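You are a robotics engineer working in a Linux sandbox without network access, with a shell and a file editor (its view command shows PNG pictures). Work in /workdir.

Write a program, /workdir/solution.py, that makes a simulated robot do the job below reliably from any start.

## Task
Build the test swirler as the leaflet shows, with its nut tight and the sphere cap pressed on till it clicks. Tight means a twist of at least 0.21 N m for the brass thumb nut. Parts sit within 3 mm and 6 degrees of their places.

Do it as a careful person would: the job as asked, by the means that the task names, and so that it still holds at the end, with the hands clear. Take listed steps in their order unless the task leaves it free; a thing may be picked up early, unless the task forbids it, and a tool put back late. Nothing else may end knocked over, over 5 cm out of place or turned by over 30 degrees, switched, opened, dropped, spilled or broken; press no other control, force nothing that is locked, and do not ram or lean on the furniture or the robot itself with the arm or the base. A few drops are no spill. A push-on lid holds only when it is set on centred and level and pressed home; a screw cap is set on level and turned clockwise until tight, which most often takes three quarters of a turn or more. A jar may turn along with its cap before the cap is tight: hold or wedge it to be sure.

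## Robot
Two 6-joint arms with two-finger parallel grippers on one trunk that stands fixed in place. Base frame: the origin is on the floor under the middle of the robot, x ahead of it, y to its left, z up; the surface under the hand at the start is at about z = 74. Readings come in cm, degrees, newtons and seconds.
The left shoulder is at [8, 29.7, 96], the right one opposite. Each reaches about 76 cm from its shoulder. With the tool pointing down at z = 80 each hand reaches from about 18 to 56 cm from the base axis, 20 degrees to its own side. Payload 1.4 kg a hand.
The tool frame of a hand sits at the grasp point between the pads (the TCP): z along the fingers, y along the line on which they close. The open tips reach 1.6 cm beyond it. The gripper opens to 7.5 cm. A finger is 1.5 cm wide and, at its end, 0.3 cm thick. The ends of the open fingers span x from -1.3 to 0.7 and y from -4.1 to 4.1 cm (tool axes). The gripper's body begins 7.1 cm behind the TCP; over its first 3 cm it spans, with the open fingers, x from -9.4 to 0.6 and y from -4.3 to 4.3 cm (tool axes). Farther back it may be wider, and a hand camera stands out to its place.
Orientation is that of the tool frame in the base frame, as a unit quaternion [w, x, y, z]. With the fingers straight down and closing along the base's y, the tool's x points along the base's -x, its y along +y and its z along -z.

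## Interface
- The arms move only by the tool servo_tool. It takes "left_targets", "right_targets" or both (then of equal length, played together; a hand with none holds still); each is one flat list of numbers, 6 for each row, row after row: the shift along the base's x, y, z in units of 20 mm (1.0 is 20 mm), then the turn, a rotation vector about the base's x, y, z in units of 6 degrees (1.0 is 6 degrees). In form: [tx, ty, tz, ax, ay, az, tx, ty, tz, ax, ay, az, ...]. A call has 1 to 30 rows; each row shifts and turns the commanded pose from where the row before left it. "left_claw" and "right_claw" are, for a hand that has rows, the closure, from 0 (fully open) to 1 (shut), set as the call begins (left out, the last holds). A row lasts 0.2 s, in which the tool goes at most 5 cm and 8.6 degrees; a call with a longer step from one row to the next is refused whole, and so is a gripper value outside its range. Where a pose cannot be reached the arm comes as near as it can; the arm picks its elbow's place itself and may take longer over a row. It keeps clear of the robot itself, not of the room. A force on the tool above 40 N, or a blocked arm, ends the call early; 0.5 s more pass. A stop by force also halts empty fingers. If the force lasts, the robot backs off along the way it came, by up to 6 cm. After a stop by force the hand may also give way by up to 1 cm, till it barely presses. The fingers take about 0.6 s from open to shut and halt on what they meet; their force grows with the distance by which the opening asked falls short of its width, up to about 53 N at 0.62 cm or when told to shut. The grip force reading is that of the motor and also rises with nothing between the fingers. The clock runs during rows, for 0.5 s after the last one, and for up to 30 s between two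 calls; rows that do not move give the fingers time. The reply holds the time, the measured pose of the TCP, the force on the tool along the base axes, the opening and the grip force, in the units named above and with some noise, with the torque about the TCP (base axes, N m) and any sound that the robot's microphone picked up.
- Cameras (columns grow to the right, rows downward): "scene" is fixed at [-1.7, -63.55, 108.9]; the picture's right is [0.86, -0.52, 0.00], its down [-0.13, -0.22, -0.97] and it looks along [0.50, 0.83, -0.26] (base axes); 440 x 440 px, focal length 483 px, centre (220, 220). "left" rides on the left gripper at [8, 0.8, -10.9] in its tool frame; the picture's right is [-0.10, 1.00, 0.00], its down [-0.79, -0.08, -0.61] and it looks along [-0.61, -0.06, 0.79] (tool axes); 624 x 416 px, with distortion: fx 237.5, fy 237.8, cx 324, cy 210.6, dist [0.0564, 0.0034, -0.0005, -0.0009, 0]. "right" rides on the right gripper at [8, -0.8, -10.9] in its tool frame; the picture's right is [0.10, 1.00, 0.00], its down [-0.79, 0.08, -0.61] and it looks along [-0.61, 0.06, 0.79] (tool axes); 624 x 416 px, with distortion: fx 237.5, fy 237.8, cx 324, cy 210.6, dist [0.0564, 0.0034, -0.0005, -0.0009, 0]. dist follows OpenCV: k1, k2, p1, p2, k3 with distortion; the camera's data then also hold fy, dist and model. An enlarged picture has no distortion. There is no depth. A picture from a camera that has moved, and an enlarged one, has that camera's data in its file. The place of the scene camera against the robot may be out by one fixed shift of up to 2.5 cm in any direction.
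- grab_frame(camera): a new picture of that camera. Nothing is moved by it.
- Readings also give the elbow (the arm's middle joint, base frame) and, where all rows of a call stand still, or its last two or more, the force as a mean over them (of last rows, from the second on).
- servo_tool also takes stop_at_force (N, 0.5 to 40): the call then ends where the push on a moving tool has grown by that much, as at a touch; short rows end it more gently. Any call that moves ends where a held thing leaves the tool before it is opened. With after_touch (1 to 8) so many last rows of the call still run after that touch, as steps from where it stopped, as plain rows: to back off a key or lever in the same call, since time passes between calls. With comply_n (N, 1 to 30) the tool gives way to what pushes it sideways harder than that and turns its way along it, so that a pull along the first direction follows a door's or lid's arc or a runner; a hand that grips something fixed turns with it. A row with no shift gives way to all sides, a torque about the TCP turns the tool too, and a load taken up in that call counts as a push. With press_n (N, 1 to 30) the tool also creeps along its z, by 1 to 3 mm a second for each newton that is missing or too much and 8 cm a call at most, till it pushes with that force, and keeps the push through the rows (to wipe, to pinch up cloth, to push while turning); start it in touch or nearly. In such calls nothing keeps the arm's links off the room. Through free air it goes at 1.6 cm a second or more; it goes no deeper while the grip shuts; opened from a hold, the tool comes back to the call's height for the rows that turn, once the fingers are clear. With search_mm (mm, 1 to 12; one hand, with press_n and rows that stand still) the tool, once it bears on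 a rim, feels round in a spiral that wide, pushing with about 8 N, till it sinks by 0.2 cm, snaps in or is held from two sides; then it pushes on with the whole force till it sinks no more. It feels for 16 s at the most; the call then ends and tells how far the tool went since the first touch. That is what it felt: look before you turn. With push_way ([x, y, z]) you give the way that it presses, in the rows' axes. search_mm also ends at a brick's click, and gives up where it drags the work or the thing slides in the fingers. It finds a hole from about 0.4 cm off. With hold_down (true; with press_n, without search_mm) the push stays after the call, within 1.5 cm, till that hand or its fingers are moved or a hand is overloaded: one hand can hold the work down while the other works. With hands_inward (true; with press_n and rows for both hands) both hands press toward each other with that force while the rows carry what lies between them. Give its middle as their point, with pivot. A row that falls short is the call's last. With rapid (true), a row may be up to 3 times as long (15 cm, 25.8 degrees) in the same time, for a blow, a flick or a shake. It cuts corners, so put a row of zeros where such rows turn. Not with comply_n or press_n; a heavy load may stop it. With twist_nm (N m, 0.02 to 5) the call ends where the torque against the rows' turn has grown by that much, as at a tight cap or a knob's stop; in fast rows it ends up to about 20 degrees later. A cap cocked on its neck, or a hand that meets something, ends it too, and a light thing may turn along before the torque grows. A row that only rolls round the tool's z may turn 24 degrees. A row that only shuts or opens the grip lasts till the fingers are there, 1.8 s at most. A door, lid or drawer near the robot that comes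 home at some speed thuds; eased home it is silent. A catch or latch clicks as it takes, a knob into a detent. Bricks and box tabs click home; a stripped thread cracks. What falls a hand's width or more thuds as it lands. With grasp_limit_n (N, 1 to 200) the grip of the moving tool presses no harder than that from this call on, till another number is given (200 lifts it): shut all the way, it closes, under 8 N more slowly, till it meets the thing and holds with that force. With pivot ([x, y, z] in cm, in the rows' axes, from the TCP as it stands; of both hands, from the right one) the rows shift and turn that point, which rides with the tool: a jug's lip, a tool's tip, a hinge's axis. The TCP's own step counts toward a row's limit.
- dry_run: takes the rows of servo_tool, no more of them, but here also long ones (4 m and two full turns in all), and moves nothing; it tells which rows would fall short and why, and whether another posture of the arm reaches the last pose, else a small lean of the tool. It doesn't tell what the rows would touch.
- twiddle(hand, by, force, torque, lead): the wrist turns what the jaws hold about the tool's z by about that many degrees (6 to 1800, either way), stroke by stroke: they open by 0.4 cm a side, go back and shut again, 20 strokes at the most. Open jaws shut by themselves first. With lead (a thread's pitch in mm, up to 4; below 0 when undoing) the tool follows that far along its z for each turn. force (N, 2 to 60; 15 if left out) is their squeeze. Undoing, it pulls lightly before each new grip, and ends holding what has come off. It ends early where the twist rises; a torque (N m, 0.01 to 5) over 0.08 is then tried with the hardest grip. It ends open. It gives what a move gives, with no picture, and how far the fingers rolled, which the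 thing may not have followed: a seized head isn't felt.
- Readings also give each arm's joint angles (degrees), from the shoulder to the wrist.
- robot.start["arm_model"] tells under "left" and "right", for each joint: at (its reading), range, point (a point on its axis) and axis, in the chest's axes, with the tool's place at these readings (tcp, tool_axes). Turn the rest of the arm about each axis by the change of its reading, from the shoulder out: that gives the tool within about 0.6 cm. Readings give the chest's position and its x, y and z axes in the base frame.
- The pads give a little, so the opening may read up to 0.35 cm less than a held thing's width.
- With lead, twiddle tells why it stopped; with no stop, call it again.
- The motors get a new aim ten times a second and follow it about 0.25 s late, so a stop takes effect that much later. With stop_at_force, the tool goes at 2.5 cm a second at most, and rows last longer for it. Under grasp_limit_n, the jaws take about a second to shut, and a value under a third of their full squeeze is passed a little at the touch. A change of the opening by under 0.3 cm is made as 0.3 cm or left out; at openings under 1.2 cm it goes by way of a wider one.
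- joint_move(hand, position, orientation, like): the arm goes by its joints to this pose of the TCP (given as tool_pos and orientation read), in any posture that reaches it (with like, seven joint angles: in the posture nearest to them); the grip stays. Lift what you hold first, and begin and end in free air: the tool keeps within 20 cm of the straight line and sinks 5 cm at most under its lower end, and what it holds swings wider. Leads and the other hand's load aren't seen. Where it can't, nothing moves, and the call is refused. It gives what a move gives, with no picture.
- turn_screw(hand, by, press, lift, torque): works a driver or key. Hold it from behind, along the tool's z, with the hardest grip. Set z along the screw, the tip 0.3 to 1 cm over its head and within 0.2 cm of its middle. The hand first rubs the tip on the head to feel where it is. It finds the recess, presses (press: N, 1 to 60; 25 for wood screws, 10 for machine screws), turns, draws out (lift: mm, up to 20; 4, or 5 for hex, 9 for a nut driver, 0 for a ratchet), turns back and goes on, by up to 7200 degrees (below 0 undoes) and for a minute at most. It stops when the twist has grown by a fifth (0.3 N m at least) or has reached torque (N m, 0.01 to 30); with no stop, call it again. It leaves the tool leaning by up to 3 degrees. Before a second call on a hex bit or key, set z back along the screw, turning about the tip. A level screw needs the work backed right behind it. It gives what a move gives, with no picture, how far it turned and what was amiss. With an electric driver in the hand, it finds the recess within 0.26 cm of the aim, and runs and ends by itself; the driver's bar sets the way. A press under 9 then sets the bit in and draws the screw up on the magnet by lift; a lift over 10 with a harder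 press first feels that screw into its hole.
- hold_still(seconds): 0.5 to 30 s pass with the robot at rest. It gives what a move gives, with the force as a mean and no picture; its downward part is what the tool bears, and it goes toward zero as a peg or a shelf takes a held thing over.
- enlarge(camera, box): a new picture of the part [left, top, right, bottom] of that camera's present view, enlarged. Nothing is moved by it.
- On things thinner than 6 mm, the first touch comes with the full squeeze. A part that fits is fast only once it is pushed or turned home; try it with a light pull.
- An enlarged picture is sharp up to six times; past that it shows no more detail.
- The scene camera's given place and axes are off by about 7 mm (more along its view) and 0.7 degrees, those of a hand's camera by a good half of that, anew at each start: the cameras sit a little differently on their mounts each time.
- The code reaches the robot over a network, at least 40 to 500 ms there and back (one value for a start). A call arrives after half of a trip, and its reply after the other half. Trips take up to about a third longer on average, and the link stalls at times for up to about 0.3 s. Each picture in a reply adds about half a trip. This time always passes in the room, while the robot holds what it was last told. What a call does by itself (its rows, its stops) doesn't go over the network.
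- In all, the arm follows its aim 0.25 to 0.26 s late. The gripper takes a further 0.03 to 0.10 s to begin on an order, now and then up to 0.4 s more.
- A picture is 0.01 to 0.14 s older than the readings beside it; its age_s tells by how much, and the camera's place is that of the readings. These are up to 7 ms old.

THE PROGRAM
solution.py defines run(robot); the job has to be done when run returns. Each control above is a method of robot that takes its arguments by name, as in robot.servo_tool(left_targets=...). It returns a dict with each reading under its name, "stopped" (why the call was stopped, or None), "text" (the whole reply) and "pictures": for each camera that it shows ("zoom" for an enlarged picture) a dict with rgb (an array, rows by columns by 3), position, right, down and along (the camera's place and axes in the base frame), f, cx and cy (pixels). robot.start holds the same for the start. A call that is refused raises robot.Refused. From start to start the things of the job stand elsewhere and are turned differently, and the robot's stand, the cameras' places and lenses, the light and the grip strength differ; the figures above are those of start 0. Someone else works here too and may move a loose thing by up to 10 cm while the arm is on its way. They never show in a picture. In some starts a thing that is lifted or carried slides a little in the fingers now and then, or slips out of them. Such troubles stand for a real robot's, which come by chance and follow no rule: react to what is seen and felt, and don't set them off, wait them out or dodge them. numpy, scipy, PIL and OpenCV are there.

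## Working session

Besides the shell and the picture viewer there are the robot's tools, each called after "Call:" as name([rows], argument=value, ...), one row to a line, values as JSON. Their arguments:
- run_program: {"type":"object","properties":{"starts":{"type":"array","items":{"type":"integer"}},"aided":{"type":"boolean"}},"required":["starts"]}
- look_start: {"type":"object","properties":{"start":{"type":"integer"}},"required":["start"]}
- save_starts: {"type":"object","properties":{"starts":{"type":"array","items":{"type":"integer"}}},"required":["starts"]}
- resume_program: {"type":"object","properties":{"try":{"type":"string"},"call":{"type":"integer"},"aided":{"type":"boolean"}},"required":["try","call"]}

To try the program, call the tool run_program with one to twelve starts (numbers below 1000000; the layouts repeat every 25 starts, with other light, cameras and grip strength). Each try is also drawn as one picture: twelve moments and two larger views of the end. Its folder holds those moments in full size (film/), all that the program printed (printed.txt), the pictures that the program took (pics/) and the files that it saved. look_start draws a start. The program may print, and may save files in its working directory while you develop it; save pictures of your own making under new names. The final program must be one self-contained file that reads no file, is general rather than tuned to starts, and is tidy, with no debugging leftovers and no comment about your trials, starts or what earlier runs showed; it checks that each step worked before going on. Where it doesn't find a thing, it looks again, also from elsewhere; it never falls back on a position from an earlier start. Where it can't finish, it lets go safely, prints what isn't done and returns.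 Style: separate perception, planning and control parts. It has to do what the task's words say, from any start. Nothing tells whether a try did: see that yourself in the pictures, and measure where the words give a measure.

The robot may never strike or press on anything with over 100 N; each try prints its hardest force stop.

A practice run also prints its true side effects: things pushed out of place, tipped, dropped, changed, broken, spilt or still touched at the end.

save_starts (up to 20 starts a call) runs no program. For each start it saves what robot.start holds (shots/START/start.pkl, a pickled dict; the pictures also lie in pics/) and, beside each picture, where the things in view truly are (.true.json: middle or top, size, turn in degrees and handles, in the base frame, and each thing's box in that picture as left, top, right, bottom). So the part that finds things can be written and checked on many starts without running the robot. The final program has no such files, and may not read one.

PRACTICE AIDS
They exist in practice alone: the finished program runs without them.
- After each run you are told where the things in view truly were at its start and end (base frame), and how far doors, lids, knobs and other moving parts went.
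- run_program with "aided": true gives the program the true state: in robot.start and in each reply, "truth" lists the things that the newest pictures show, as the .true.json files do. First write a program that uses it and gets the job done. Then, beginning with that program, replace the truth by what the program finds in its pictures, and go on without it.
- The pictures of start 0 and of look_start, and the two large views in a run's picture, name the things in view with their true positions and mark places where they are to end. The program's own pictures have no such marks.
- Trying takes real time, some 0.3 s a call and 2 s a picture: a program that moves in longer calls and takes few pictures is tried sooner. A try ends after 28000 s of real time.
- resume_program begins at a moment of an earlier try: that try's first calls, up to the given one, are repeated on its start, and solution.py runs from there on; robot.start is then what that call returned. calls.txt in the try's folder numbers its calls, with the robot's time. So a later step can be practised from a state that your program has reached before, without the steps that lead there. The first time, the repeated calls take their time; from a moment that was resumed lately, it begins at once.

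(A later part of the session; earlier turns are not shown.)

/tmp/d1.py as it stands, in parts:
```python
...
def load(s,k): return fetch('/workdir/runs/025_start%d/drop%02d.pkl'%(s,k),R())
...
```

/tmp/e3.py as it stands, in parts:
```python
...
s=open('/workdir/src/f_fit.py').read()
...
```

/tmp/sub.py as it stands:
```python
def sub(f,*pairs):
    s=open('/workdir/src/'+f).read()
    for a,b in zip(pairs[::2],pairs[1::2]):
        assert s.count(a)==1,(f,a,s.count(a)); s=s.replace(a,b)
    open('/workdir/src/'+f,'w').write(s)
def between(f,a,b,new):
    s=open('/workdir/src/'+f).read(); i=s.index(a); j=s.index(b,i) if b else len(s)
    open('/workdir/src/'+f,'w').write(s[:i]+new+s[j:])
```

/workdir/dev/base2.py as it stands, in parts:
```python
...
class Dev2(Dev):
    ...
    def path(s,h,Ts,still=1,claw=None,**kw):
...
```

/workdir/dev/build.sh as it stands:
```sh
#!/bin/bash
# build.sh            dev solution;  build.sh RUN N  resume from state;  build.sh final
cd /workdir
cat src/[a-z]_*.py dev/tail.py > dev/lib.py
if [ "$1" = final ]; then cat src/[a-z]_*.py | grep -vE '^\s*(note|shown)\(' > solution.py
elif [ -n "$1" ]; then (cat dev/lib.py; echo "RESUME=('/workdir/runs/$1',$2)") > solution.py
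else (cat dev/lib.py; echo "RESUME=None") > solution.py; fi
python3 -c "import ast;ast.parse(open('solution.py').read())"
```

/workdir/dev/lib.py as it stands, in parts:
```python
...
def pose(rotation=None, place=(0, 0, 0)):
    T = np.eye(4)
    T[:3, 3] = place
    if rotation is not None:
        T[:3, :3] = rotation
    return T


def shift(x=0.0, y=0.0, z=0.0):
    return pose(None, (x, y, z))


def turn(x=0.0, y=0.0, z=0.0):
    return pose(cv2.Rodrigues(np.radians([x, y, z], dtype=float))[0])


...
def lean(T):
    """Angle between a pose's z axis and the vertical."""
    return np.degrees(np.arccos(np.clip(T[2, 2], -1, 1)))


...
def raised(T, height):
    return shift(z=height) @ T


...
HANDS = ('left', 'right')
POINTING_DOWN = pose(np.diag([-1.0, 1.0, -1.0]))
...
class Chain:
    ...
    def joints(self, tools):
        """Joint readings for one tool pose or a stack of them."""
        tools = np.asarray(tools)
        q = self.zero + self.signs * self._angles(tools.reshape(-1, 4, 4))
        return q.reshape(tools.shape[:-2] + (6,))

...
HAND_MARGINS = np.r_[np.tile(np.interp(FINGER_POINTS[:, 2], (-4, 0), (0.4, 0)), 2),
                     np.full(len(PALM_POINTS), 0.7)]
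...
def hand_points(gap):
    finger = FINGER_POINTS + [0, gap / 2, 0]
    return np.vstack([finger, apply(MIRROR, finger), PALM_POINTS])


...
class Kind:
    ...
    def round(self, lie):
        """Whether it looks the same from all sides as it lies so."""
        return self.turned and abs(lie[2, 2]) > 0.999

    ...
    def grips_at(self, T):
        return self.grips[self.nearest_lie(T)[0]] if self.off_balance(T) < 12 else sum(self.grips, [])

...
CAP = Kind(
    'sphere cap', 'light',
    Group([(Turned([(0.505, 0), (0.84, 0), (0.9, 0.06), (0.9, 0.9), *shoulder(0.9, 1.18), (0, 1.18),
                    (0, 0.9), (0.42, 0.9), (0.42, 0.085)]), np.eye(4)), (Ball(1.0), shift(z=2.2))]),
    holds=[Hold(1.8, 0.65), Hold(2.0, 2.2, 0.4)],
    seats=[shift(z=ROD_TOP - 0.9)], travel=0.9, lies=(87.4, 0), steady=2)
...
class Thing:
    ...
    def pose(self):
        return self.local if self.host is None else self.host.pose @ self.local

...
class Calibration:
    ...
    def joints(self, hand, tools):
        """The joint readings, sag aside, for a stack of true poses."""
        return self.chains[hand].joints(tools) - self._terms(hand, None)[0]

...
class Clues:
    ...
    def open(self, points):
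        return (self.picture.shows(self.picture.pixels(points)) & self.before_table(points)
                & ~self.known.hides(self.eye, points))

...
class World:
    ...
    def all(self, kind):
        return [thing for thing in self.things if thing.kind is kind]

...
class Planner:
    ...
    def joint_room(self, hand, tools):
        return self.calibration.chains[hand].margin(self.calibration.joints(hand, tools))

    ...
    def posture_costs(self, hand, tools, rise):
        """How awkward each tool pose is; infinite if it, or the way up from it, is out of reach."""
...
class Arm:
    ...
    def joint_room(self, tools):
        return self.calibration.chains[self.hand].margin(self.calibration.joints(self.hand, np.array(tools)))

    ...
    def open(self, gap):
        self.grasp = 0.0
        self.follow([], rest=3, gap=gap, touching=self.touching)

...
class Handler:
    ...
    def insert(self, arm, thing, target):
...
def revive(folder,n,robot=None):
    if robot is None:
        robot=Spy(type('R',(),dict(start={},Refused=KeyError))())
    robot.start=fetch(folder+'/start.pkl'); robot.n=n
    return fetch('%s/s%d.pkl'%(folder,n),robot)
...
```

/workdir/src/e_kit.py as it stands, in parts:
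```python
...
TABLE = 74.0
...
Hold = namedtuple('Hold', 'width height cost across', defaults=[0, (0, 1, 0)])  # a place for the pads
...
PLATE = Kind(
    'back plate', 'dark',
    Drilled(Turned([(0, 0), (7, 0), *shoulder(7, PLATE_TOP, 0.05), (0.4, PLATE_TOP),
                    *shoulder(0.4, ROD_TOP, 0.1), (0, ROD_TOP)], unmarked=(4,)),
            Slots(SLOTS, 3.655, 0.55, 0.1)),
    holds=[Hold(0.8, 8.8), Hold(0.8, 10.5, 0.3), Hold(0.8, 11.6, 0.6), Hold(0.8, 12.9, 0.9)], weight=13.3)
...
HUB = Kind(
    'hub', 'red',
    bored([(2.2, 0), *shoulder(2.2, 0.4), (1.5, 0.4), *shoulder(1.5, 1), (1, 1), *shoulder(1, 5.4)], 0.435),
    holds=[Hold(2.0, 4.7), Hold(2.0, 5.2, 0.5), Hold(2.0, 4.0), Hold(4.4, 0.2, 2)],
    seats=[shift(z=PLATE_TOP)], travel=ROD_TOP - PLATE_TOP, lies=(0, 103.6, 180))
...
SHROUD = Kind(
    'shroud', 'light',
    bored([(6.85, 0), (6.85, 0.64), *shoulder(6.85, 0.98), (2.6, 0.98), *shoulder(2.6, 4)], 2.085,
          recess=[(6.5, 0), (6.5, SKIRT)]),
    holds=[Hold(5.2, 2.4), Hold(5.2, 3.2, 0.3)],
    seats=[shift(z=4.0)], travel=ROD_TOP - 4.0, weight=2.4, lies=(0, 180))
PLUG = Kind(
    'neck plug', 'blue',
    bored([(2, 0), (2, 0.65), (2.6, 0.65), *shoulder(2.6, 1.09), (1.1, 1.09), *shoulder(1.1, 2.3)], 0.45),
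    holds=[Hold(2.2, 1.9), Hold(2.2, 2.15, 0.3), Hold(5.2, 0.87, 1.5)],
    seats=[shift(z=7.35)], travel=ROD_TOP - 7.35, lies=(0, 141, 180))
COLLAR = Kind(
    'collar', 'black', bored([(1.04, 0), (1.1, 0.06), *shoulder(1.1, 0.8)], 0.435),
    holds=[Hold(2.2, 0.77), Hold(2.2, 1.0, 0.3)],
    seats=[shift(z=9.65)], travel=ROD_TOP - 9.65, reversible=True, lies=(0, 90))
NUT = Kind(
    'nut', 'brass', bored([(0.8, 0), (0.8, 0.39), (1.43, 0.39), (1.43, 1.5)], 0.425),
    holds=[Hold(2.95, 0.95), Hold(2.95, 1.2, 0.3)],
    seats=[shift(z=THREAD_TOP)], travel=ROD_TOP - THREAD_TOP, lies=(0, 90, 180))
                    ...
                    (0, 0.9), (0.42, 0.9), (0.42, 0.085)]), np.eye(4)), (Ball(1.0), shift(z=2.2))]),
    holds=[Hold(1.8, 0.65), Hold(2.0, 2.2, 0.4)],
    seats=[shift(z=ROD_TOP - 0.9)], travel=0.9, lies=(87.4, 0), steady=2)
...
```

Call:
run_program(starts=[159,160,155,12,13,14])

```text
start 159: the program ran to its end; ended at 1889 s after 856 calls; force stops 0; side effects: none; picture: runs/035_start159/film.png
truly, at the start (base frame, cm): swirler back plate middle [62.5, 8.5, 80.8], turned -2.0 degrees; swirler vane middle [49.1, 32.9, 76.5], turned -104.0 degrees; swirler vane middle [47.4, 26.3, 76.5], turned -104.0 degrees; swirler vane middle [52.8, 32.0, 76.5], turned -104.0 degrees; swirler vane middle [51.1, 25.4, 76.5], turned -104.0 degrees; swirler vane middle [56.4, 31.1, 76.5], turned -104.0 degrees; swirler vane middle [54.8, 24.5, 76.5], turned -104.0 degrees; swirler vane middle [60.1, 30.2, 76.5], turned -104.0 degrees; swirler vane middle [58.5, 23.6, 76.5], turned -104.0 degrees; swirler vane middle [63.8, 29.3, 76.5], turned -104.0 degrees; swirler hub middle [50.2, 12.2, 76.7], turned 122.0 degrees; swirler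 shroud middle [54.5, -22.9, 76.0], turned -97.0 degrees; neck plug middle [37.9, 8.6, 75.1], turned -127.0 degrees; clamp collar middle [41.4, -8.0, 74.4], turned -151.0 degrees; brass thumb nut middle [47.8, -11.1, 74.7], turned -104.0 degrees; sphere cap middle [39.4, -20.2, 75.0], turned -55.0 degrees
truly, at the end (base frame, cm): swirler back plate middle [42.5, 12.2, 80.8], turned 138.0 degrees; swirler vane middle [38.8, 9.3, 76.5], turned 68.0 degrees; swirler vane middle [37.8, 12.4, 76.5], turned -152.0 degrees; swirler vane middle [41.5, 7.6, 76.5], turned 108.0 degrees; swirler vane middle [44.7, 8.0, 76.5], turned -32.0 degrees; swirler hub middle [42.5, 12.2, 78.1], turned -22.0 degrees; swirler shroud middle [42.5, 12.3, 80.0], turned -64.0 degrees; neck plug middle [42.5, 12.2, 82.5], turned -19.0 degrees; clamp collar middle [42.5, 12.2, 84.1], turned 121.0 degrees; brass thumb nut middle [42.5, 12.2, 85.2], turned -133.0 degrees; sphere cap middle [42.5, 12.2, 88.2], turned -122.0 degrees; rest button middle [44.1, -38.5, 76.3], turned -90.0 degrees; locating dowel middle [44.1, -43.5, 77.2], turned -90.0 degrees; short sphere post middle [49.3, -38.5, 77.7], turned -90.0 degrees; strap clamp middle [37.8, -50.7, 74.5], turned -90.0 degrees; rest button middle [49.3, -43.5, 76.3], turned -90.0 degrees
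truly, parts that move: door lever turns from 0 (shut) to 40 (open) degrees: -0 at the start, -0 to -0 on the way, -0 at the end
Trouble: the hub is not where it was
Trouble: the left arm has fallen short
Trouble: the shroud is in the way of the neck plug
Trouble: the left arm has fallen short
The swirler is built.

start 160: the program ran to its end; ended at 1402 s after 657 calls; force stops 0; side effects: none; picture: runs/035_start160/film.png
truly, at the start (base frame, cm): swirler back plate middle [60.7, 12.6, 80.8], turned -9.0 degrees; swirler vane middle [46.9, 34.1, 76.5], turned -88.0 degrees; swirler vane middle [47.1, 27.3, 76.5], turned -88.0 degrees; swirler vane middle [50.7, 34.2, 76.5], turned -88.0 degrees; swirler vane middle [50.9, 27.4, 76.5], turned -88.0 degrees; swirler vane middle [54.5, 34.3, 76.5], turned -88.0 degrees; swirler vane middle [54.7, 27.5, 76.5], turned -88.0 degrees; swirler vane middle [58.3, 34.4, 76.5], turned -88.0 degrees; swirler vane middle [58.5, 27.6, 76.5], turned -88.0 degrees; swirler vane middle [62.1, 34.5, 76.5], turned -88.0 degrees; swirler hub middle [38.7, 26.2, 76.7], turned -31.0 degrees; swirler shroud middle [52.7, -5.9, 76.0], turned 3.0 degrees; neck plug middle [34.5, 13.5, 75.1], turned 5.0 degrees; clamp collar middle [34.5, -3.5, 74.4], turned 68.0 degrees; brass thumb nut middle [41.3, 5.1, 74.7], turned 64.0 degrees; sphere cap middle [45.8, 12.0, 75.0], turned 100.0 degrees
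truly, at the end (base frame, cm): swirler back plate middle [45.4, 15.8, 80.8], turned -20.0 degrees; swirler vane middle [47.8, 19.8, 76.5], turned -91.0 degrees; swirler vane middle [47.8, 11.7, 76.5], turned -30.0 degrees; swirler vane middle [44.6, 11.2, 76.5], turned -70.0 degrees; swirler vane middle [49.8, 14.1, 76.5], turned 9.0 degrees; swirler vane middle [49.9, 17.4, 76.5], turned 50.0 degrees; swirler vane middle [41.8, 12.8, 76.5], turned -110.0 degrees; swirler vane middle [41.8, 18.9, 76.5], turned -10.0 degrees; swirler vane middle [40.8, 15.8, 76.5], turned -151.0 degrees; swirler vane middle [44.7, 20.4, 76.5], turned -51.0 degrees; swirler hub middle [45.5, 15.8, 78.1], turned 159.0 degrees; swirler shroud middle [45.5, 15.9, 80.0], turned 12.0 degrees; neck plug middle [45.5, 15.8, 82.5], turned -47.0 degrees; clamp collar middle [45.5, 15.8, 84.0], turned 26.0 degrees; brass thumb nut middle [45.4, 15.8, 85.2], turned -125.0 degrees; sphere cap middle [45.4, 15.8, 88.2], turned 168.0 degrees
The swirler is built.

start 155: the program ran to its end; ended at 1411 s after 644 calls; force stops 0; side effects: none; picture: runs/035_start155/film.png
truly, at the start (base frame, cm): swirler back plate middle [58.6, 9.3, 80.8], turned -174.0 degrees; swirler vane middle [43.8, 34.8, 76.5], turned -91.0 degrees; swirler vane middle [43.7, 28.0, 76.5], turned -91.0 degrees; swirler vane middle [47.6, 34.7, 76.5], turned -91.0 degrees; swirler vane middle [47.5, 27.9, 76.5], turned -91.0 degrees; swirler vane middle [51.4, 34.6, 76.5], turned -91.0 degrees; swirler vane middle [51.3, 27.8, 76.5], turned -91.0 degrees; swirler vane middle [55.2, 34.5, 76.5], turned -91.0 degrees; swirler vane middle [55.1, 27.7, 76.5], turned -91.0 degrees; swirler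 vane middle [59.0, 34.4, 76.5], turned -91.0 degrees; swirler hub middle [39.5, 12.3, 76.7], turned -174.0 degrees; swirler shroud middle [59.1, -8.5, 76.0], turned -78.0 degrees; neck plug middle [37.8, -7.8, 75.1], turned 139.0 degrees; clamp collar middle [46.0, 2.0, 74.4], turned -101.0 degrees; brass thumb nut middle [44.7, -15.8, 74.7], turned 92.0 degrees; sphere cap middle [41.5, 2.5, 75.0], turned -123.0 degrees
truly, at the end (base frame, cm): swirler back plate middle [43.9, 13.9, 80.8], turned -174.0 degrees; swirler vane middle [40.7, 10.6, 76.5], turned -104.0 degrees; swirler vane middle [46.7, 10.1, 76.5], turned 156.0 degrees; swirler vane middle [40.1, 16.5, 76.5], turned -4.0 degrees; swirler vane middle [39.3, 13.4, 76.5], turned -144.0 degrees; swirler vane middle [43.6, 9.2, 76.5], turned 116.0 degrees; swirler vane middle [42.7, 18.4, 76.5], turned -44.0 degrees; swirler hub middle [43.9, 13.9, 78.1], turned -148.0 degrees; swirler shroud middle [44.0, 13.9, 80.0], turned -71.0 degrees; neck plug middle [43.9, 13.9, 82.5], turned 163.0 degrees; clamp collar middle [44.0, 13.9, 84.0], turned 24.0 degrees; brass thumb nut middle [43.9, 13.9, 85.2], turned -15.0 degrees; sphere cap middle [43.9, 13.9, 88.2], turned -6.0 degrees; door lever middle [8.9, 47.2, 102.1], turned to -0.0 degrees (shut 0.0, open 40.0); rest button middle [44.1, -38.5, 76.3], turned -90.0 degrees; locating dowel middle [44.1, -43.5, 77.2], turned -90.0 degrees
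truly, parts that move: door lever turns from 0 (shut) to 40 (open) degrees: -0 at the start, -0 to -0 on the way, -0 at the end
The swirler is built.

start 12: the program ran to its end; ended at 10128 s after 3588 calls; force stops 0; side effects: none; picture: runs/035_start12/film.png
truly, at the start (base frame, cm): swirler back plate middle [60.1, 5.9, 80.8], turned 175.0 degrees; swirler vane middle [46.6, 36.5, 76.5], turned -114.0 degrees; swirler vane middle [43.7, 30.4, 76.5], turned -114.0 degrees; swirler vane middle [50.0, 35.0, 76.5], turned -114.0 degrees; swirler vane middle [47.2, 28.8, 76.5], turned -114.0 degrees; swirler vane middle [53.5, 33.4, 76.5], turned -114.0 degrees; swirler vane middle [50.7, 27.2, 76.5], turned -114.0 degrees; swirler vane middle [56.9, 31.8, 76.5], turned -114.0 degrees; swirler vane middle [54.1, 25.6, 76.5], turned -114.0 degrees; swirler vane middle [60.4, 30.3, 76.5], turned -114.0 degrees; swirler hub middle [36.2, 30.1, 76.7], turned -75.0 degrees; swirler shroud middle [37.6, -25.9, 76.0], turned 95.0 degrees; neck plug middle [47.8, -2.5, 75.1], turned 93.0 degrees; clamp collar middle [35.7, -2.0, 74.4], turned -87.0 degrees; brass thumb nut middle [45.8, -9.7, 74.7], turned 45.0 degrees; sphere cap middle [62.9, -11.5, 75.0], turned 91.0 degrees
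truly, at the end (base frame, cm): swirler back plate middle [43.4, 13.4, 80.8], turned -69.0 degrees; swirler vane middle [45.1, 9.0, 76.5], turned 141.0 degrees; swirler vane middle [39.4, 11.0, 76.5], turned 61.0 degrees; swirler vane middle [41.9, 8.9, 76.5], turned 101.0 degrees; swirler vane middle [38.7, 14.1, 76.5], turned -159.0 degrees; swirler shroud middle [43.4, 13.4, 80.0], turned 150.0 degrees; neck plug middle [43.4, 13.4, 82.5], turned 102.0 degrees; clamp collar middle [43.4, 13.4, 84.0], turned 7.0 degrees; brass thumb nut middle [43.4, 13.4, 85.2], turned -88.0 degrees; sphere cap middle [62.9, -11.5, 75.0], turned 91.0 degrees; door lever middle [8.9, 47.2, 102.1], turned to -0.0 degrees (shut 0.0, open 40.0); rest button middle [44.1, -38.5, 76.3], turned -90.0 degrees; locating dowel middle [44.1, -43.5, 77.2], turned -90.0 degrees; short sphere post middle [49.3, -38.5, 77.7], turned -90.0 degrees; strap clamp middle [37.8, -50.7, 74.5], turned -90.0 degrees; rest button middle [49.3, -43.5, 76.3], turned -90.0 degrees
truly, parts that move: door lever turns from 0 (shut) to 40 (open) degrees: -0 at the start, -0 to -0 on the way, -0 at the end
Trouble: no grip takes the sphere cap to its place
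Trouble: no grip takes the sphere cap to its place
Trouble: no grip takes the sphere cap to its place
Trouble: no grip takes the sphere cap to its place
Trouble: no grip takes the sphere cap to its place
Trouble: no grip takes the sphere cap to its place
Trouble: no grip takes the sphere cap to its place
Trouble: no grip takes the sphere cap to its place
Trouble: no grip takes the sphere cap to its place
Trouble: no grip takes the sphere cap to its place
Trouble: no grip takes the sphere cap to its place
Trouble: no grip takes the sphere cap to its place
Trouble: no grip takes the sphere cap to its place
Trouble: no grip takes the sphere cap to its place
Trouble: no grip takes the sphere cap to its place
Trouble: no grip takes the sphere cap to its place
Trouble: no grip takes the sphere cap to its place
Trouble: no grip takes the sphere cap to its place
Trouble: no grip takes the sphere cap to its place
Trouble: no grip takes the sphere cap to its place
Not done: sphere cap put on

start 13: the program ran to its end; ended at 1738 s after 667 calls; force stops 0; side effects: none; picture: runs/035_start13/film.png
truly, at the start (base frame, cm): swirler back plate middle [52.2, 6.4, 80.8], turned 83.0 degrees; swirler vane middle [37.1, 38.7, 76.5], turned -107.0 degrees; swirler vane middle [35.1, 32.2, 76.5], turned -107.0 degrees; swirler vane middle [40.7, 37.6, 76.5], turned -107.0 degrees; swirler vane middle [38.8, 31.1, 76.5], turned -107.0 degrees; swirler vane middle [44.4, 36.5, 76.5], turned -107.0 degrees; swirler vane middle [42.4, 30.0, 76.5], turned -107.0 degrees; swirler vane middle [48.0, 35.4, 76.5], turned -107.0 degrees; swirler vane middle [46.0, 28.9, 76.5], turned -107.0 degrees; swirler vane middle [51.6, 34.3, 76.5], turned -107.0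 degrees; swirler hub middle [30.6, -19.2, 76.7], turned 67.0 degrees; swirler shroud middle [48.7, -17.0, 76.0], turned 48.0 degrees; neck plug middle [33.4, 0.1, 75.1], turned 84.0 degrees; clamp collar middle [31.6, 20.2, 74.4], turned 80.0 degrees; brass thumb nut middle [38.6, 13.5, 74.7], turned -19.0 degrees; sphere cap middle [40.5, 1.8, 75.0], turned 178.0 degrees
truly, at the end (base frame, cm): swirler back plate middle [43.1, 14.2, 80.8], turned -140.0 degrees; swirler vane middle [45.4, 10.1, 76.5], turned 150.0 degrees; swirler vane middle [39.6, 17.2, 76.5], turned -10.0 degrees; swirler vane middle [39.5, 11.2, 76.5], turned 70.0 degrees; swirler vane middle [45.5, 18.2, 76.5], turned -90.0 degrees; swirler vane middle [38.4, 14.2, 76.5], turned 30.0 degrees; swirler vane middle [42.3, 9.6, 76.5], turned 109.0 degrees; swirler vane middle [47.6, 15.8, 76.5], turned -130.0 degrees; swirler shroud middle [43.2, 14.1, 80.0], turned 78.0 degrees; neck plug middle [43.2, 14.2, 82.5], turned -4.0 degrees; clamp collar middle [43.2, 14.2, 84.0], turned -60.0 degrees; brass thumb nut middle [43.1, 14.2, 85.2], turned -67.0 degrees; sphere cap middle [43.1, 14.2, 88.2], turned 43.0 degrees; rest button middle [39.1, -33.5, 76.3], turned -90.0 degrees; locating dowel middle [39.1, -38.5, 77.2], turned -90.0 degrees; short sphere post middle [44.3, -33.5, 77.7], turned -90.0 degrees
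Trouble: the shroud is not where it was
The swirler is built.

start 14: the program ran to its end; ended at 1472 s after 659 calls; force stops 0; side effects: none; picture: runs/035_start14/film.png
truly, at the start (base frame, cm): swirler back plate middle [51.9, 12.3, 80.8], turned 1.0 degrees; swirler vane middle [40.4, 40.7, 76.5], turned -123.0 degrees; swirler vane middle [36.7, 35.0, 76.5], turned -123.0 degrees; swirler vane middle [43.6, 38.6, 76.5], turned -123.0 degrees; swirler vane middle [39.8, 32.9, 76.5], turned -123.0 degrees; swirler vane middle [46.7, 36.5, 76.5], turned -123.0 degrees; swirler vane middle [43.0, 30.8, 76.5], turned -123.0 degrees; swirler vane middle [49.9, 34.4, 76.5], turned -123.0 degrees; swirler vane middle [46.2, 28.7, 76.5], turned -123.0 degrees; swirler vane middle [53.1, 32.3, 76.5], turned -123.0 degrees; swirler hub middle [63.3, 24.9, 76.7], turned 71.0 degrees; swirler shroud middle [60.0, -15.8, 76.0], turned -54.0 degrees; neck plug middle [36.0, 17.2, 75.1], turned -43.0 degrees; clamp collar middle [42.1, 6.9, 74.4], turned 171.0 degrees; brass thumb nut middle [33.6, -16.2, 74.7], turned 20.0 degrees; sphere cap middle [39.3, -6.1, 75.0], turned 83.0 degrees
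truly, at the end (base frame, cm): swirler back plate middle [38.9, 5.9, 80.8], turned -26.0 degrees; swirler vane middle [34.3, 6.5, 76.5], turned 23.0 degrees; swirler vane middle [40.8, 1.6, 76.5], turned 144.0 degrees; swirler vane middle [35.0, 3.3, 76.5], turned 63.0 degrees; swirler vane middle [37.6, 1.4, 76.5], turned 103.0 degrees; swirler hub middle [38.9, 6.0, 78.1], turned 44.0 degrees; swirler shroud middle [38.9, 5.9, 80.0], turned -24.0 degrees; neck plug middle [39.0, 6.0, 82.5], turned -165.0 degrees; clamp collar middle [39.0, 6.0, 84.0], turned 60.0 degrees; brass thumb nut middle [38.9, 5.9, 85.2], turned 142.0 degrees; sphere cap middle [38.9, 5.9, 88.2], turned 95.0 degrees; rest button middle [44.1, -33.5, 76.3], turned -90.0 degrees; locating dowel middle [44.1, -38.5, 77.2], turned -90.0 degrees; short sphere post middle [49.3, -33.5, 77.7], turned -90.0 degrees; strap clamp middle [37.8, -45.7, 74.5], turned -90.0 degrees; vane holder middle [44.8, 33.7, 74.7], turned -123.0 degrees
The swirler is built.
```

```bash
cd /workdir; grep -E "## clock|TROUBLE|inspected" runs/035_start12/notes.txt | tail -n +34 | head -40 | cut -c1-200; echo; grep -E "==|STOP|TROUBLE|DROP|HEARD|inspected|checked|lifted" runs/035_start159/notes.txt | grep -B3 -A3 -E "TROUBLE|plate \[" | cut -c1-200 | head -70
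```

```text
479 ## clock 1022.60 cpu 189.78 neck plug put on
499 ## clock 1065.80 cpu 193.55 collar put on
500 ## clock 1065.80 cpu 194.58 collar put on
521 ## clock 1111.00 cpu 198.88 nut put on
522 ## clock 1111.00 cpu 199.97 nut put on
550 ## clock 1167.50 cpu 206.11 nut tightened
551 ## clock 1167.50 cpu 207.25 nut tightened
664 ## clock 1446.20 cpu 210.20 sphere cap put on
664 !! TROUBLE no grip takes the sphere cap to its place
665 ## clock 1477.50 cpu 263.36 sphere cap put on
665 !! TROUBLE no grip takes the sphere cap to its place
665 ## clock 1477.50 cpu 317.16 sphere cap put on
665 !! TROUBLE no grip takes the sphere cap to its place
665 ## clock 1477.50 cpu 371.89 sphere cap put on
679 * inspected sphere cap [63.26 -11.87 75.50] 10 -> 0.63 [63.50 -12.10 74.57] 86.77
691 * inspected sphere cap [63.50 -12.10 75.50] 3 -> 0.74 [63.34 -12.03 74.83] 86.71
691 ## clock 1570.80 cpu 395.67 sphere cap put on
691 !! TROUBLE no grip takes the sphere cap to its place
691 ## clock 1570.80 cpu 454.05 sphere cap put on
703 * inspected sphere cap [63.34 -12.03 75.50] 10 -> 0.63 [63.44 -12.08 74.71] 86.88
715 * inspected sphere cap [63.44 -12.08 75.50] 3 -> 0.70 [63.42 -12.07 74.84] 86.68
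715 ## clock 1653.30 cpu 477.36 sphere cap put on
715 !! TROUBLE no grip takes the sphere cap to its place
715 ## clock 1653.30 cpu 534.82 sphere cap put on
727 * inspected sphere cap [63.42 -12.07 75.50] 10 -> 0.64 [63.38 -12.13 74.69] 86.97
739 * inspected sphere cap [63.38 -12.13 75.50] 3 -> 0.71 [63.39 -12.04 74.72] 86.77
739 ## clock 1740.50 cpu 557.99 sphere cap put on
739 !! TROUBLE no grip takes the sphere cap to its place
739 ## clock 1740.50 cpu 616.16 sphere cap put on
751 * inspected sphere cap [63.39 -12.04 75.50] 10 -> 0.66 [63.47 -12.11 74.68] 86.92
763 * inspected sphere cap [63.47 -12.11 75.50] 3 -> 0.74 [63.37 -12.01 74.87] 86.89
763 ## clock 1825.20 cpu 640.06 sphere cap put on
763 !! TROUBLE no grip takes the sphere cap to its place
763 ## clock 1825.20 cpu 694.29 sphere cap put on
775 * inspected sphere cap [63.37 -12.01 75.50] 10 -> 0.68 [63.35 -12.06 74.68] 86.49
787 * inspected sphere cap [63.35 -12.06 75.50] 3 -> 0.76 [63.29 -11.96 74.83] 86.89
799 * inspected sphere cap [63.37 -12.01 75.50] 3 -> 0.73 [63.34 -12.05 74.83] 86.81
829 * inspected sphere cap [63.78 -13.32 75.50] 3 -> 0.72 [63.37 -12.08 74.77] 87.16
843 * inspected sphere cap [43.97 13.00 75.50] 10 -> 0.28 [41.36 18.33 77.07] 84.69
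855 * inspected sphere cap [41.36 18.33 77.07] 3 -> 0.28 [39.59 15.79 75.92] 86.08

106 lifted [-0.22 0.23 2.61 0.58 1.05 0.07] [-0.6, 0.3, -1.9]
112 == neck plug [37.88 7.82 75.15] left cost 0.26 w 2.20 lean 0.00 0.00 to [34.00 -11.00 74.00 0.00 0.00 0.00]
120 lifted [-0.17 0.18 2.87 0.55 0.69 -0.12] [-1.3, 0.3, -1.2]
126 == back plate [62.59 7.34 80.78] left cost 1.97 w 0.80 lean 48.00 48.00 to [43.00 11.00 74.00 0.00 0.00 0.00]
135 lifted [-1.30 0.55 0.35 1.64 4.03 0.38] [0.4, -0.7, -13.0]
137 STOP stopped in row 7 (left hand): the arm was blocked; the comma
139 STOP short [0.37 -0.16 -0.37 -0.23 -0.64 -0.03]
141 == hub [35.92 -2.17 76.70] left cost 1.53 w 2.00 lean 25.00 25.00 to back plate
145 !! TROUBLE the hub is not where it was
159 * inspected hub [35.92 -2.17 75.50] 10 -> 0.76 [43.10 -4.48 77.01] 1.06
172 * inspected hub [43.10 -4.48 77.01] 3 -> 0.81 [43.07 -4.14 76.62] 0.20
172 == hub [43.07 -4.14 76.70] left cost 1.88 w 2.00 lean 35.00 35.00 to back plate
--
341 lifted [-0.22 0.07 2.71 0.19 0.73 -0.07] [0.4, 0.6, -1.0]
351 == vane [60.54 28.95 76.44] left cost 1.08 w 3.60 lean 25.00 25.00 to rack
360 lifted [-0.25 0.06 2.57 0.08 1.17 -0.14] [-0.4, 0.2, -0.7]
371 == back plate [42.44 11.06 80.78] left cost 1.09 w 0.80 lean 0.00 0.00 to [42.44 11.06 74.00 0.00 0.00 142.24]
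380 lifted [-0.15 -0.13 1.06 -0.00 0.99 0.08] [0.1, 0.1, -18.2]
388 == vane [55.00 23.42 76.44] left cost 0.36 w 0.50 lean 0.00 0.00 to back plate
397 lifted [-0.28 0.03 2.73 0.16 1.12 -0.00] [0.0, -0.5, -0.5]
--
506 == neck plug [34.10 -11.10 75.15] left cost 0.69 w 2.20 lean 0.00 0.00 to back plate
517 lifted [-0.15 0.27 2.55 0.86 0.81 -0.12] [0.1, -1.6, -0.5]
526 STOP short [-1.41 4.15 1.27 -3.53 -2.13 17.08]
526 !! TROUBLE the left arm has fallen short
532 == neck plug [36.06 -1.11 75.15] left cost 0.97 w 2.20 lean 15.00 15.00 to back plate
540 lifted [-0.31 0.33 2.70 0.64 0.60 -0.11] [0.2, -0.2, -0.3]
558 !! TROUBLE the shroud is in the way of the neck plug
564 == shroud [42.64 11.17 80.00] left cost 1.34 w 5.20 lean 25.00 25.00 to back plate
573 lifted [-0.32 0.23 10.46 0.51 1.02 -0.18] [0.7, -0.8, -3.0]
595 * checked 4 [0.05 0.18 0.01 -0.04 0.17 -0.00] 0.22
--
623 == collar [40.72 -8.74 74.40] left cost 0.92 w 2.20 lean 0.00 0.00 to back plate
632 lifted [-0.20 0.22 2.62 0.78 0.71 -0.01] [0.9, 0.4, -1.1]
633 STOP short [-3.43 2.75 0.74 -1.37 -0.39 -4.78]
633 !! TROUBLE the left arm has fallen short
639 == collar [34.80 -0.02 74.40] left cost 1.10 w 2.20 lean 15.00 15.00 to back plate
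647 lifted [-0.16 0.23 2.90 0.41 0.33 -0.10] [0.0, -0.6, -1.0]
665 == nut [47.03 -12.07 74.75] left cost 1.50 w 2.95 lean 35.00 35.00 to back plate
```

```bash
cd /workdir; cat > /tmp/c.py <<'E'
import sys; sys.path.insert(0,'dev')
from plan import *
ns=sorted(int(re.findall(r's(\d+)\.pkl',f)[0]) for f in glob.glob('runs/035_start12/s[0-9]*.pkl'))
for n in ns:
    if n<500: continue
    j=revive('runs/035_start12',n)
    if j.tight: break
print(n); P,W=j.handler.planner,j.world; cap=W.all(CAP)[0]
print(cap.middle,cap.pose[:3,2],[c.base for c in P.calibration.chains.values()],P.calibration.chains['right'].limits)
for hand in HANDS:
  for g in CAP.grips_at(cap.pose):
    tools=cap.pose@CAP.symmetries[:1]@g.pose
    print(hand,g.width,'%.1f'%g.cost,tools[0,:3,2],P.joint_room(hand,tools),P.joint_room(hand,raised(tools,3.5)),P.calibration.joints(hand,tools)[0].round(),P.posture_costs(hand,cap.pose@CAP.symmetries@g.pose,3.5).min())
E
timeout 100 python3 /tmp/c.py 2>&1 | grep -v "^left"
```

```text
664
[ 63.26 -11.87  74.97] [ 0.01 -1.    0.05] [array([ 5.98, 30.  ]), array([  5.98, -30.  ])] [[-148.  173.]
 [ -88.  118.]
 [   2.  175.]
 [ -88.   88.]
 [   2.  178.]
 [-118.  118.]]
right 1.8 0.0 [ 0.  0. -1.] [-90.] [-90.] [ 15.  nan  nan  nan  90. 105.] 2.5119357453577806
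right 1.8 0.0 [ 0.   -0.26 -0.97] [-90.] [-90.] [ 19.  nan  nan  nan 104. 110.] 3.0971818755192735
right 1.8 0.0 [ 0.   -0.42 -0.91] [-90.] [-90.] [ 22.  nan  nan  nan 113. 114.] 4.379486985911978
right 1.8 0.1 [ 0.01 -0.57 -0.82] [-90.] [-90.] [ 25.  nan  nan  nan 122. 119.] inf
right 1.8 0.1 [ 0.01 -0.67 -0.74] [-90.] [-90.] [ 26.  nan  nan  nan 127. 123.] inf
right 1.8 0.1 [ 0.01 -0.74 -0.67] [-90.] [-90.] [ 28.  nan  nan  nan 132. 128.] inf
right 1.8 0.0 [ 0.  0. -1.] [-90.] [-90.] [ 23.  nan  nan  nan  90. -67.] 2.324626262363521
right 1.8 0.0 [-0.    0.26 -0.97] [-90.] [-90.] [ 19.  nan  nan  nan  76. -71.] 2.400509363416022
right 1.8 0.0 [ 0.   -0.26 -0.97] [-90.] [-90.] [ 27.  nan  nan  nan 104. -63.] 3.2867288942105035
right 1.8 0.0 [-0.    0.42 -0.91] [-90.] [-90.] [ 16.  nan  nan  nan  66. -73.] 2.5084392943647624
right 1.8 0.0 [ 0.   -0.42 -0.91] [-90.] [-90.] [ 29.  nan  nan  nan 112. -59.] 4.224416463461846
right 1.8 0.1 [-0.01  0.57 -0.82] [-90.] [-90.] [ 13.  nan  nan  nan  56. -75.] 2.2208764940968253
right 1.8 0.1 [ 0.01 -0.57 -0.82] [-90.] [-90.] [ 31.  nan  nan  nan 120. -54.] inf
right 1.8 0.1 [-0.01  0.67 -0.74] [-90.] [-90.] [ 11.  nan  nan  nan  49. -76.] 2.135636337083362
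right 1.8 0.1 [-0.01  0.74 -0.67] [-90.] [-90.] [ 10.  nan  nan  nan  43. -77.] 2.211807200036401
right 2.0 0.4 [ 0.  0. -1.] [-90.] [-90.] [ 14.  nan  nan  nan  90. 103.] 2.4389075820201245
right 2.0 0.4 [ 0.   -0.26 -0.97] [-90.] [-90.] [ 18.  nan  nan  nan 104. 108.] 2.95734643695815
right 2.0 0.4 [-0.    0.26 -0.97] [-90.] [-90.] [  9.  nan  nan  nan  75. 100.] 2.1272914400765126
right 2.0 0.4 [ 0.   -0.42 -0.91] [-90.] [-90.] [ 21.  nan  nan  nan 114. 113.] 3.5180407153745756
right 2.0 0.4 [-0.    0.42 -0.91] [-90.] [-90.] [ 7. nan nan nan 65. 97.] 2.2577588311598586
right 2.0 0.4 [ 0.01 -0.57 -0.82] [-90.] [-90.] [ 23.  nan  nan  nan 122. 118.] 5.878271043148776
right 2.0 0.4 [-0.01  0.57 -0.82] [-90.] [-90.] [ 4. nan nan nan 55. 95.] 2.780138974275939
right 2.0 0.5 [ 0.01 -0.67 -0.74] [-90.] [-90.] [ 25.  nan  nan  nan 128. 122.] inf
right 2.0 0.5 [ 0.01 -0.74 -0.67] [-90.] [-90.] [ 27.  nan  nan  nan 132. 126.] inf
right 2.0 0.4 [ 0.  0. -1.] [-90.] [-90.] [ 22.  nan  nan  nan  90. -68.] 2.329188567551557
right 2.0 0.4 [-0.    0.26 -0.97] [-90.] [-90.] [ 17.  nan  nan  nan  76. -72.] 2.405090529353517
right 2.0 0.4 [ 0.   -0.26 -0.97] [-90.] [-90.] [ 25.  nan  nan  nan 104. -64.] 3.291504044065242
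right 2.0 0.4 [-0.    0.42 -0.91] [-90.] [-90.] [ 14.  nan  nan  nan  66. -74.] 2.407782440409883
right 2.0 0.4 [ 0.   -0.42 -0.91] [-90.] [-90.] [ 28.  nan  nan  nan 112. -60.] 3.5244680143687113
right 2.0 0.4 [-0.01  0.57 -0.82] [-90.] [-90.] [ 12.  nan  nan  nan  56. -76.] 2.0942153669810386
right 2.0 0.4 [ 0.01 -0.57 -0.82] [-90.] [-90.] [ 29.  nan  nan  nan 120. -56.] inf
right 2.0 0.5 [-0.01  0.67 -0.74] [-90.] [-90.] [ 10.  nan  nan  nan  49. -78.] 2.0809679137870227
right 2.0 0.5 [-0.01  0.74 -0.67] [-90.] [-90.] [  8.  nan  nan  nan  43. -79.] 2.214651616903994
```

```bash
cd /workdir; python3 - <<'E'
import sys; sys.path.insert(0,'/tmp')
from sub import *
sub('e_kit.py',"holds=[Hold(1.8, 0.65), Hold(2.0, 2.2, 0.4)],","holds=[Hold(1.8, 0.65), Hold(2.0, 2.2, 0.4), Hold(3.2, 1.6, 1.0, (0, 0, 1))],")
E
dev/build.sh; cat > /tmp/c.py <<'E'
import sys; sys.path.insert(0,'dev')
from plan import *
j=revive('runs/035_start12',664); P,W=j.handler.planner,j.world
print([(g.width,round(float(g.cost),2),round(lean(CAP.lies[0]@g.pose@POINTING_DOWN))) for g in CAP.grips[0] if g.width>3])
base=P.calibration.chains['right'].base
def can(kind,T):
    for g in kind.grips_at(T):
        tools=T@kind.symmetries@g.pose; tools=tools[np.isfinite(P.posture_costs('right',tools,3.5))]
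        if len(tools):
            h=hand_points(g.width+.8)
            if ((tools[:,2]@np.c_[h,np.ones(len(h))].T)-HAND_MARGINS).min(1).max()>TABLE+.08: return True
    return False
def most(kind,lie):
    for r in range(74,40,-1):
        if can(kind,shift(base[0]+r,base[1],TABLE)@lie): return r
for k in (PLATE,HUB,SHROUD,PLUG,COLLAR,NUT): print(k.name,most(k,k.lies[0]))
print('cap',[(a,most(CAP,turn(z=a)@CAP.lies[0])) for a in range(0,181,10)])
E
time timeout 200 python3 /tmp/c.py; python3 - <<'E'
import json,glob,numpy as np,os
rows={}
for f in glob.glob('/workdir/shots/*/**/*scene*.true.json',recursive=True):
    d=json.load(open(f)); d=d if isinstance(d,list) else d.get('things',d)
    for t in d:
        n=t.get('name'); m=t.get('middle')
        if m and m[1]>-30 and 'vane' not in n and m[2]<82: rows.setdefault(n,[]).append(round(min(np.hypot(m[0]-6,m[1]-s) for s in (30,-30))))
for n,v in rows.items(): print(n,sorted(v))
E
```

```text
[(3.2, 1.0, 0), (3.2, 1.0, 15), (3.2, 1.0, 15), (3.2, 1.01, 25), (3.2, 1.0, 25), (3.2, 1.06, 35), (3.2, 1.04, 35), (3.2, 1.08, 42), (3.2, 1.08, 48)]
back plate 69
hub 70
shroud 70
neck plug 70
collar 68
nut 68
cap [(0, 69), (10, 68), (20, 68), (30, 66), (40, 65), (50, 64), (60, 66), (70, 67), (80, 67), (90, 68), (100, 68), (110, 67), (120, 66), (130, 64), (140, 64), (150, 66), (160, 67), (170, 68), (180, 68)]
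real	0m8.153s
user	0m8.206s
sys	0m0.119s
```

```bash
cd /workdir; python3 - <<'E'
import sys; sys.path.insert(0,'dev')
from lib import *
log=pickle.load(open('runs/035_start159/log.pkl','rb'))
for a,b in ((134,140),(524,526),(632,633)):
  for n,name,kw,r in log[a-1:b]:
    if name=='servo_tool':
        rows=np.reshape(kw['left_targets'],(-1,6))*[2,2,2,6,6,6] if 'left_targets' in kw else None
        print(n,len(rows) if rows is not None else 0,rows.sum(0) if rows is not None else '',r['left_tool_pos'],r['left_ft_force'],r['stopped'],r['left_joint angles'],r['right_tool_pos'])
        if 'reach' in r['text']: print('    ',[l for l in r['text'].split('\n') if 'reach' in l])
E
sed -n '/^52[0-6] /p;/^63[23] /p' runs/035_start159/notes.txt | cut -c1-160
```

```text
134 8 [ 2.68 -0.99  7.41 -3.47 -9.21  0.13] [62.07, 8.86, 83.5] [1.6, -0.8, -10.6] None [21.1, 49.9, 0.0, 76.7, 6.6, 92.7, 3.6] [23.81, -39.48, 97.7]
135 6 [-0.13  0.06  2.4  -0.27 -0.67  0.07] [60.84, 9.35, 83.67] [0.4, -0.7, -13.0] None [21.1, 48.9, 0.0, 76.0, 12.0, 92.7, 3.9] [23.81, -39.48, 97.7]
136 19 [-18.28   2.35  -0.35  -0.43  -3.49 -12.97] [40.58, 13.13, 83.82] [1.5, -0.3, -15.8] None [24.3, 12.0, 0.0, 134.0, -6.7, 85.6, -2.0] [23.81, -39.48, 97.7]
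137 7 [ 1.92 -0.98  1.02 -2.24 -6.64  0.22] [41.46, 12.62, 83.14] [-1.2, -1.1, 1.2] stopped in row 7 (left hand): the arm was blocked; the commanded pose is now the measured one [24.9, 14.2, 0.0, 135.0, -12.7, 86.4, -2.3] [23.8, -39.45, 97.72]
138 6 [ 0.93 -0.44 -0.42 -1.52 -3.01  0.08] [42.07, 12.33, 83.11] [-4.7, 2.0, 5.3] None [24.8, 15.0, 0.0, 136.4, -17.8, 86.4, -2.1] [23.8, -39.45, 97.72]
139 3 [0. 0. 0. 0. 0. 0.] [42.02, 12.34, 83.09] [0.5, -0.9, -0.6] None [24.9, 14.9, 0.0, 136.4, -17.6, 86.4, -2.1] [23.8, -39.45, 97.72]
     ["left hand out of reach, approached as far as the arm can: row 1 (row 1: the arm can't take that pose from this posture; short by 0.0 cm and 3.0 degrees)"]
140 6 [ 0.03 -0.01  3.51 -0.   -0.03  0.01] [43.13, 11.82, 86.67] [0.0, 0.2, -0.5] None [24.8, 11.2, 0.0, 130.2, -7.4, 86.3, -2.2] [23.8, -39.45, 97.72]
524 13 [-0.01  0.01 -5.01  0.01  0.01 -0.  ] [42.5, 12.45, 84.78] [1.2, -1.6, 3.0] None [30.9, 38.1, 0.0, 83.9, 58.0, 88.9, -64.4] [23.74, -39.36, 98.19]
525 11 [ 0.01 -0.01  8.02 -0.01 -0.02  0.  ] [42.42, 12.53, 91.58] [0.2, 0.1, -1.0] None [30.8, 35.4, 0.0, 72.5, 72.8, 88.9, -64.5] [23.74, -39.36, 98.19]
526 29 [  0.07  -0.15   1.84   5.39  -3.86 149.74] [43.9, 8.23, 92.15] [-2.6, 1.6, -0.7] None [25.6, 50.5, 0.0, 45.7, 88.0, 92.3, 63.3] [23.74, -39.36, 98.19]
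     ['left hand out of reach, approached as far as the arm can: row 23 (row 23: joint 4 at its end (1 is at the shoulder); short by 0.5 cm and 3.0 degrees)']
632 8 [ 0.03  0.02  3.53 -0.13 -0.09  0.01] [41.07, -8.02, 78.93] [0.9, 0.4, -1.1] None [42.4, 66.4, 0.0, 45.6, 69.6, 89.3, 104.4] [23.75, -39.39, 98.17]
633 30 [   1.23   20.34   13.43   -3.87    1.5  -142.95] [45.73, 9.57, 91.62] [-0.7, 0.4, -0.9] None [31.3, 55.1, 0.0, 38.7, 88.2, 90.1, -44.9] [23.75, -39.39, 98.17]
     ['left hand out of reach, approached as far as the arm can: row 27 (row 27: joint 4 at its end (1 is at the shoulder); short by 1.2 cm and 0.0 degrees)']
520   options 0.71 0.71 [-0.12 -0.07 0.03 0.26 0.37 -0.18]
520   fit held neck plug 0.71 778 [-0.08 -0.11 0.04 0.40 0.28 -0.00]
522 mouth [-0.01 -0.01 -0.01 -0.26 0.05 -0.23]
523 in [-0.02 -0.01 0.27 -0.22 -0.36 0.10] [-1.2, 1.1, -0.4]
524 home [0.04 -0.08 0.60 -0.40 -0.52 0.18] [1.2, -1.6, 3.0]
525   peering 0.45 [0.00 0.00 0.00]
525   route -0.16 27
526 STOP short [-1.41 4.15 1.27 -3.53 -2.13 17.08]
526 !! TROUBLE the left arm has fallen short
526 ## clock 1153.50 cpu 240.54 neck plug put on
526   route -0.06 19
632 lifted [-0.20 0.22 2.62 0.78 0.71 -0.01] [0.9, 0.4, -1.1]
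632   peering 0.45 [0.00 0.00 0.00]
632   route -0.48 29
633 STOP short [-3.43 2.75 0.74 -1.37 -0.39 -4.78]
633 !! TROUBLE the left arm has fallen short
633 ## clock 1377.80 cpu 271.22 collar put on
633   route -0.78 17
```

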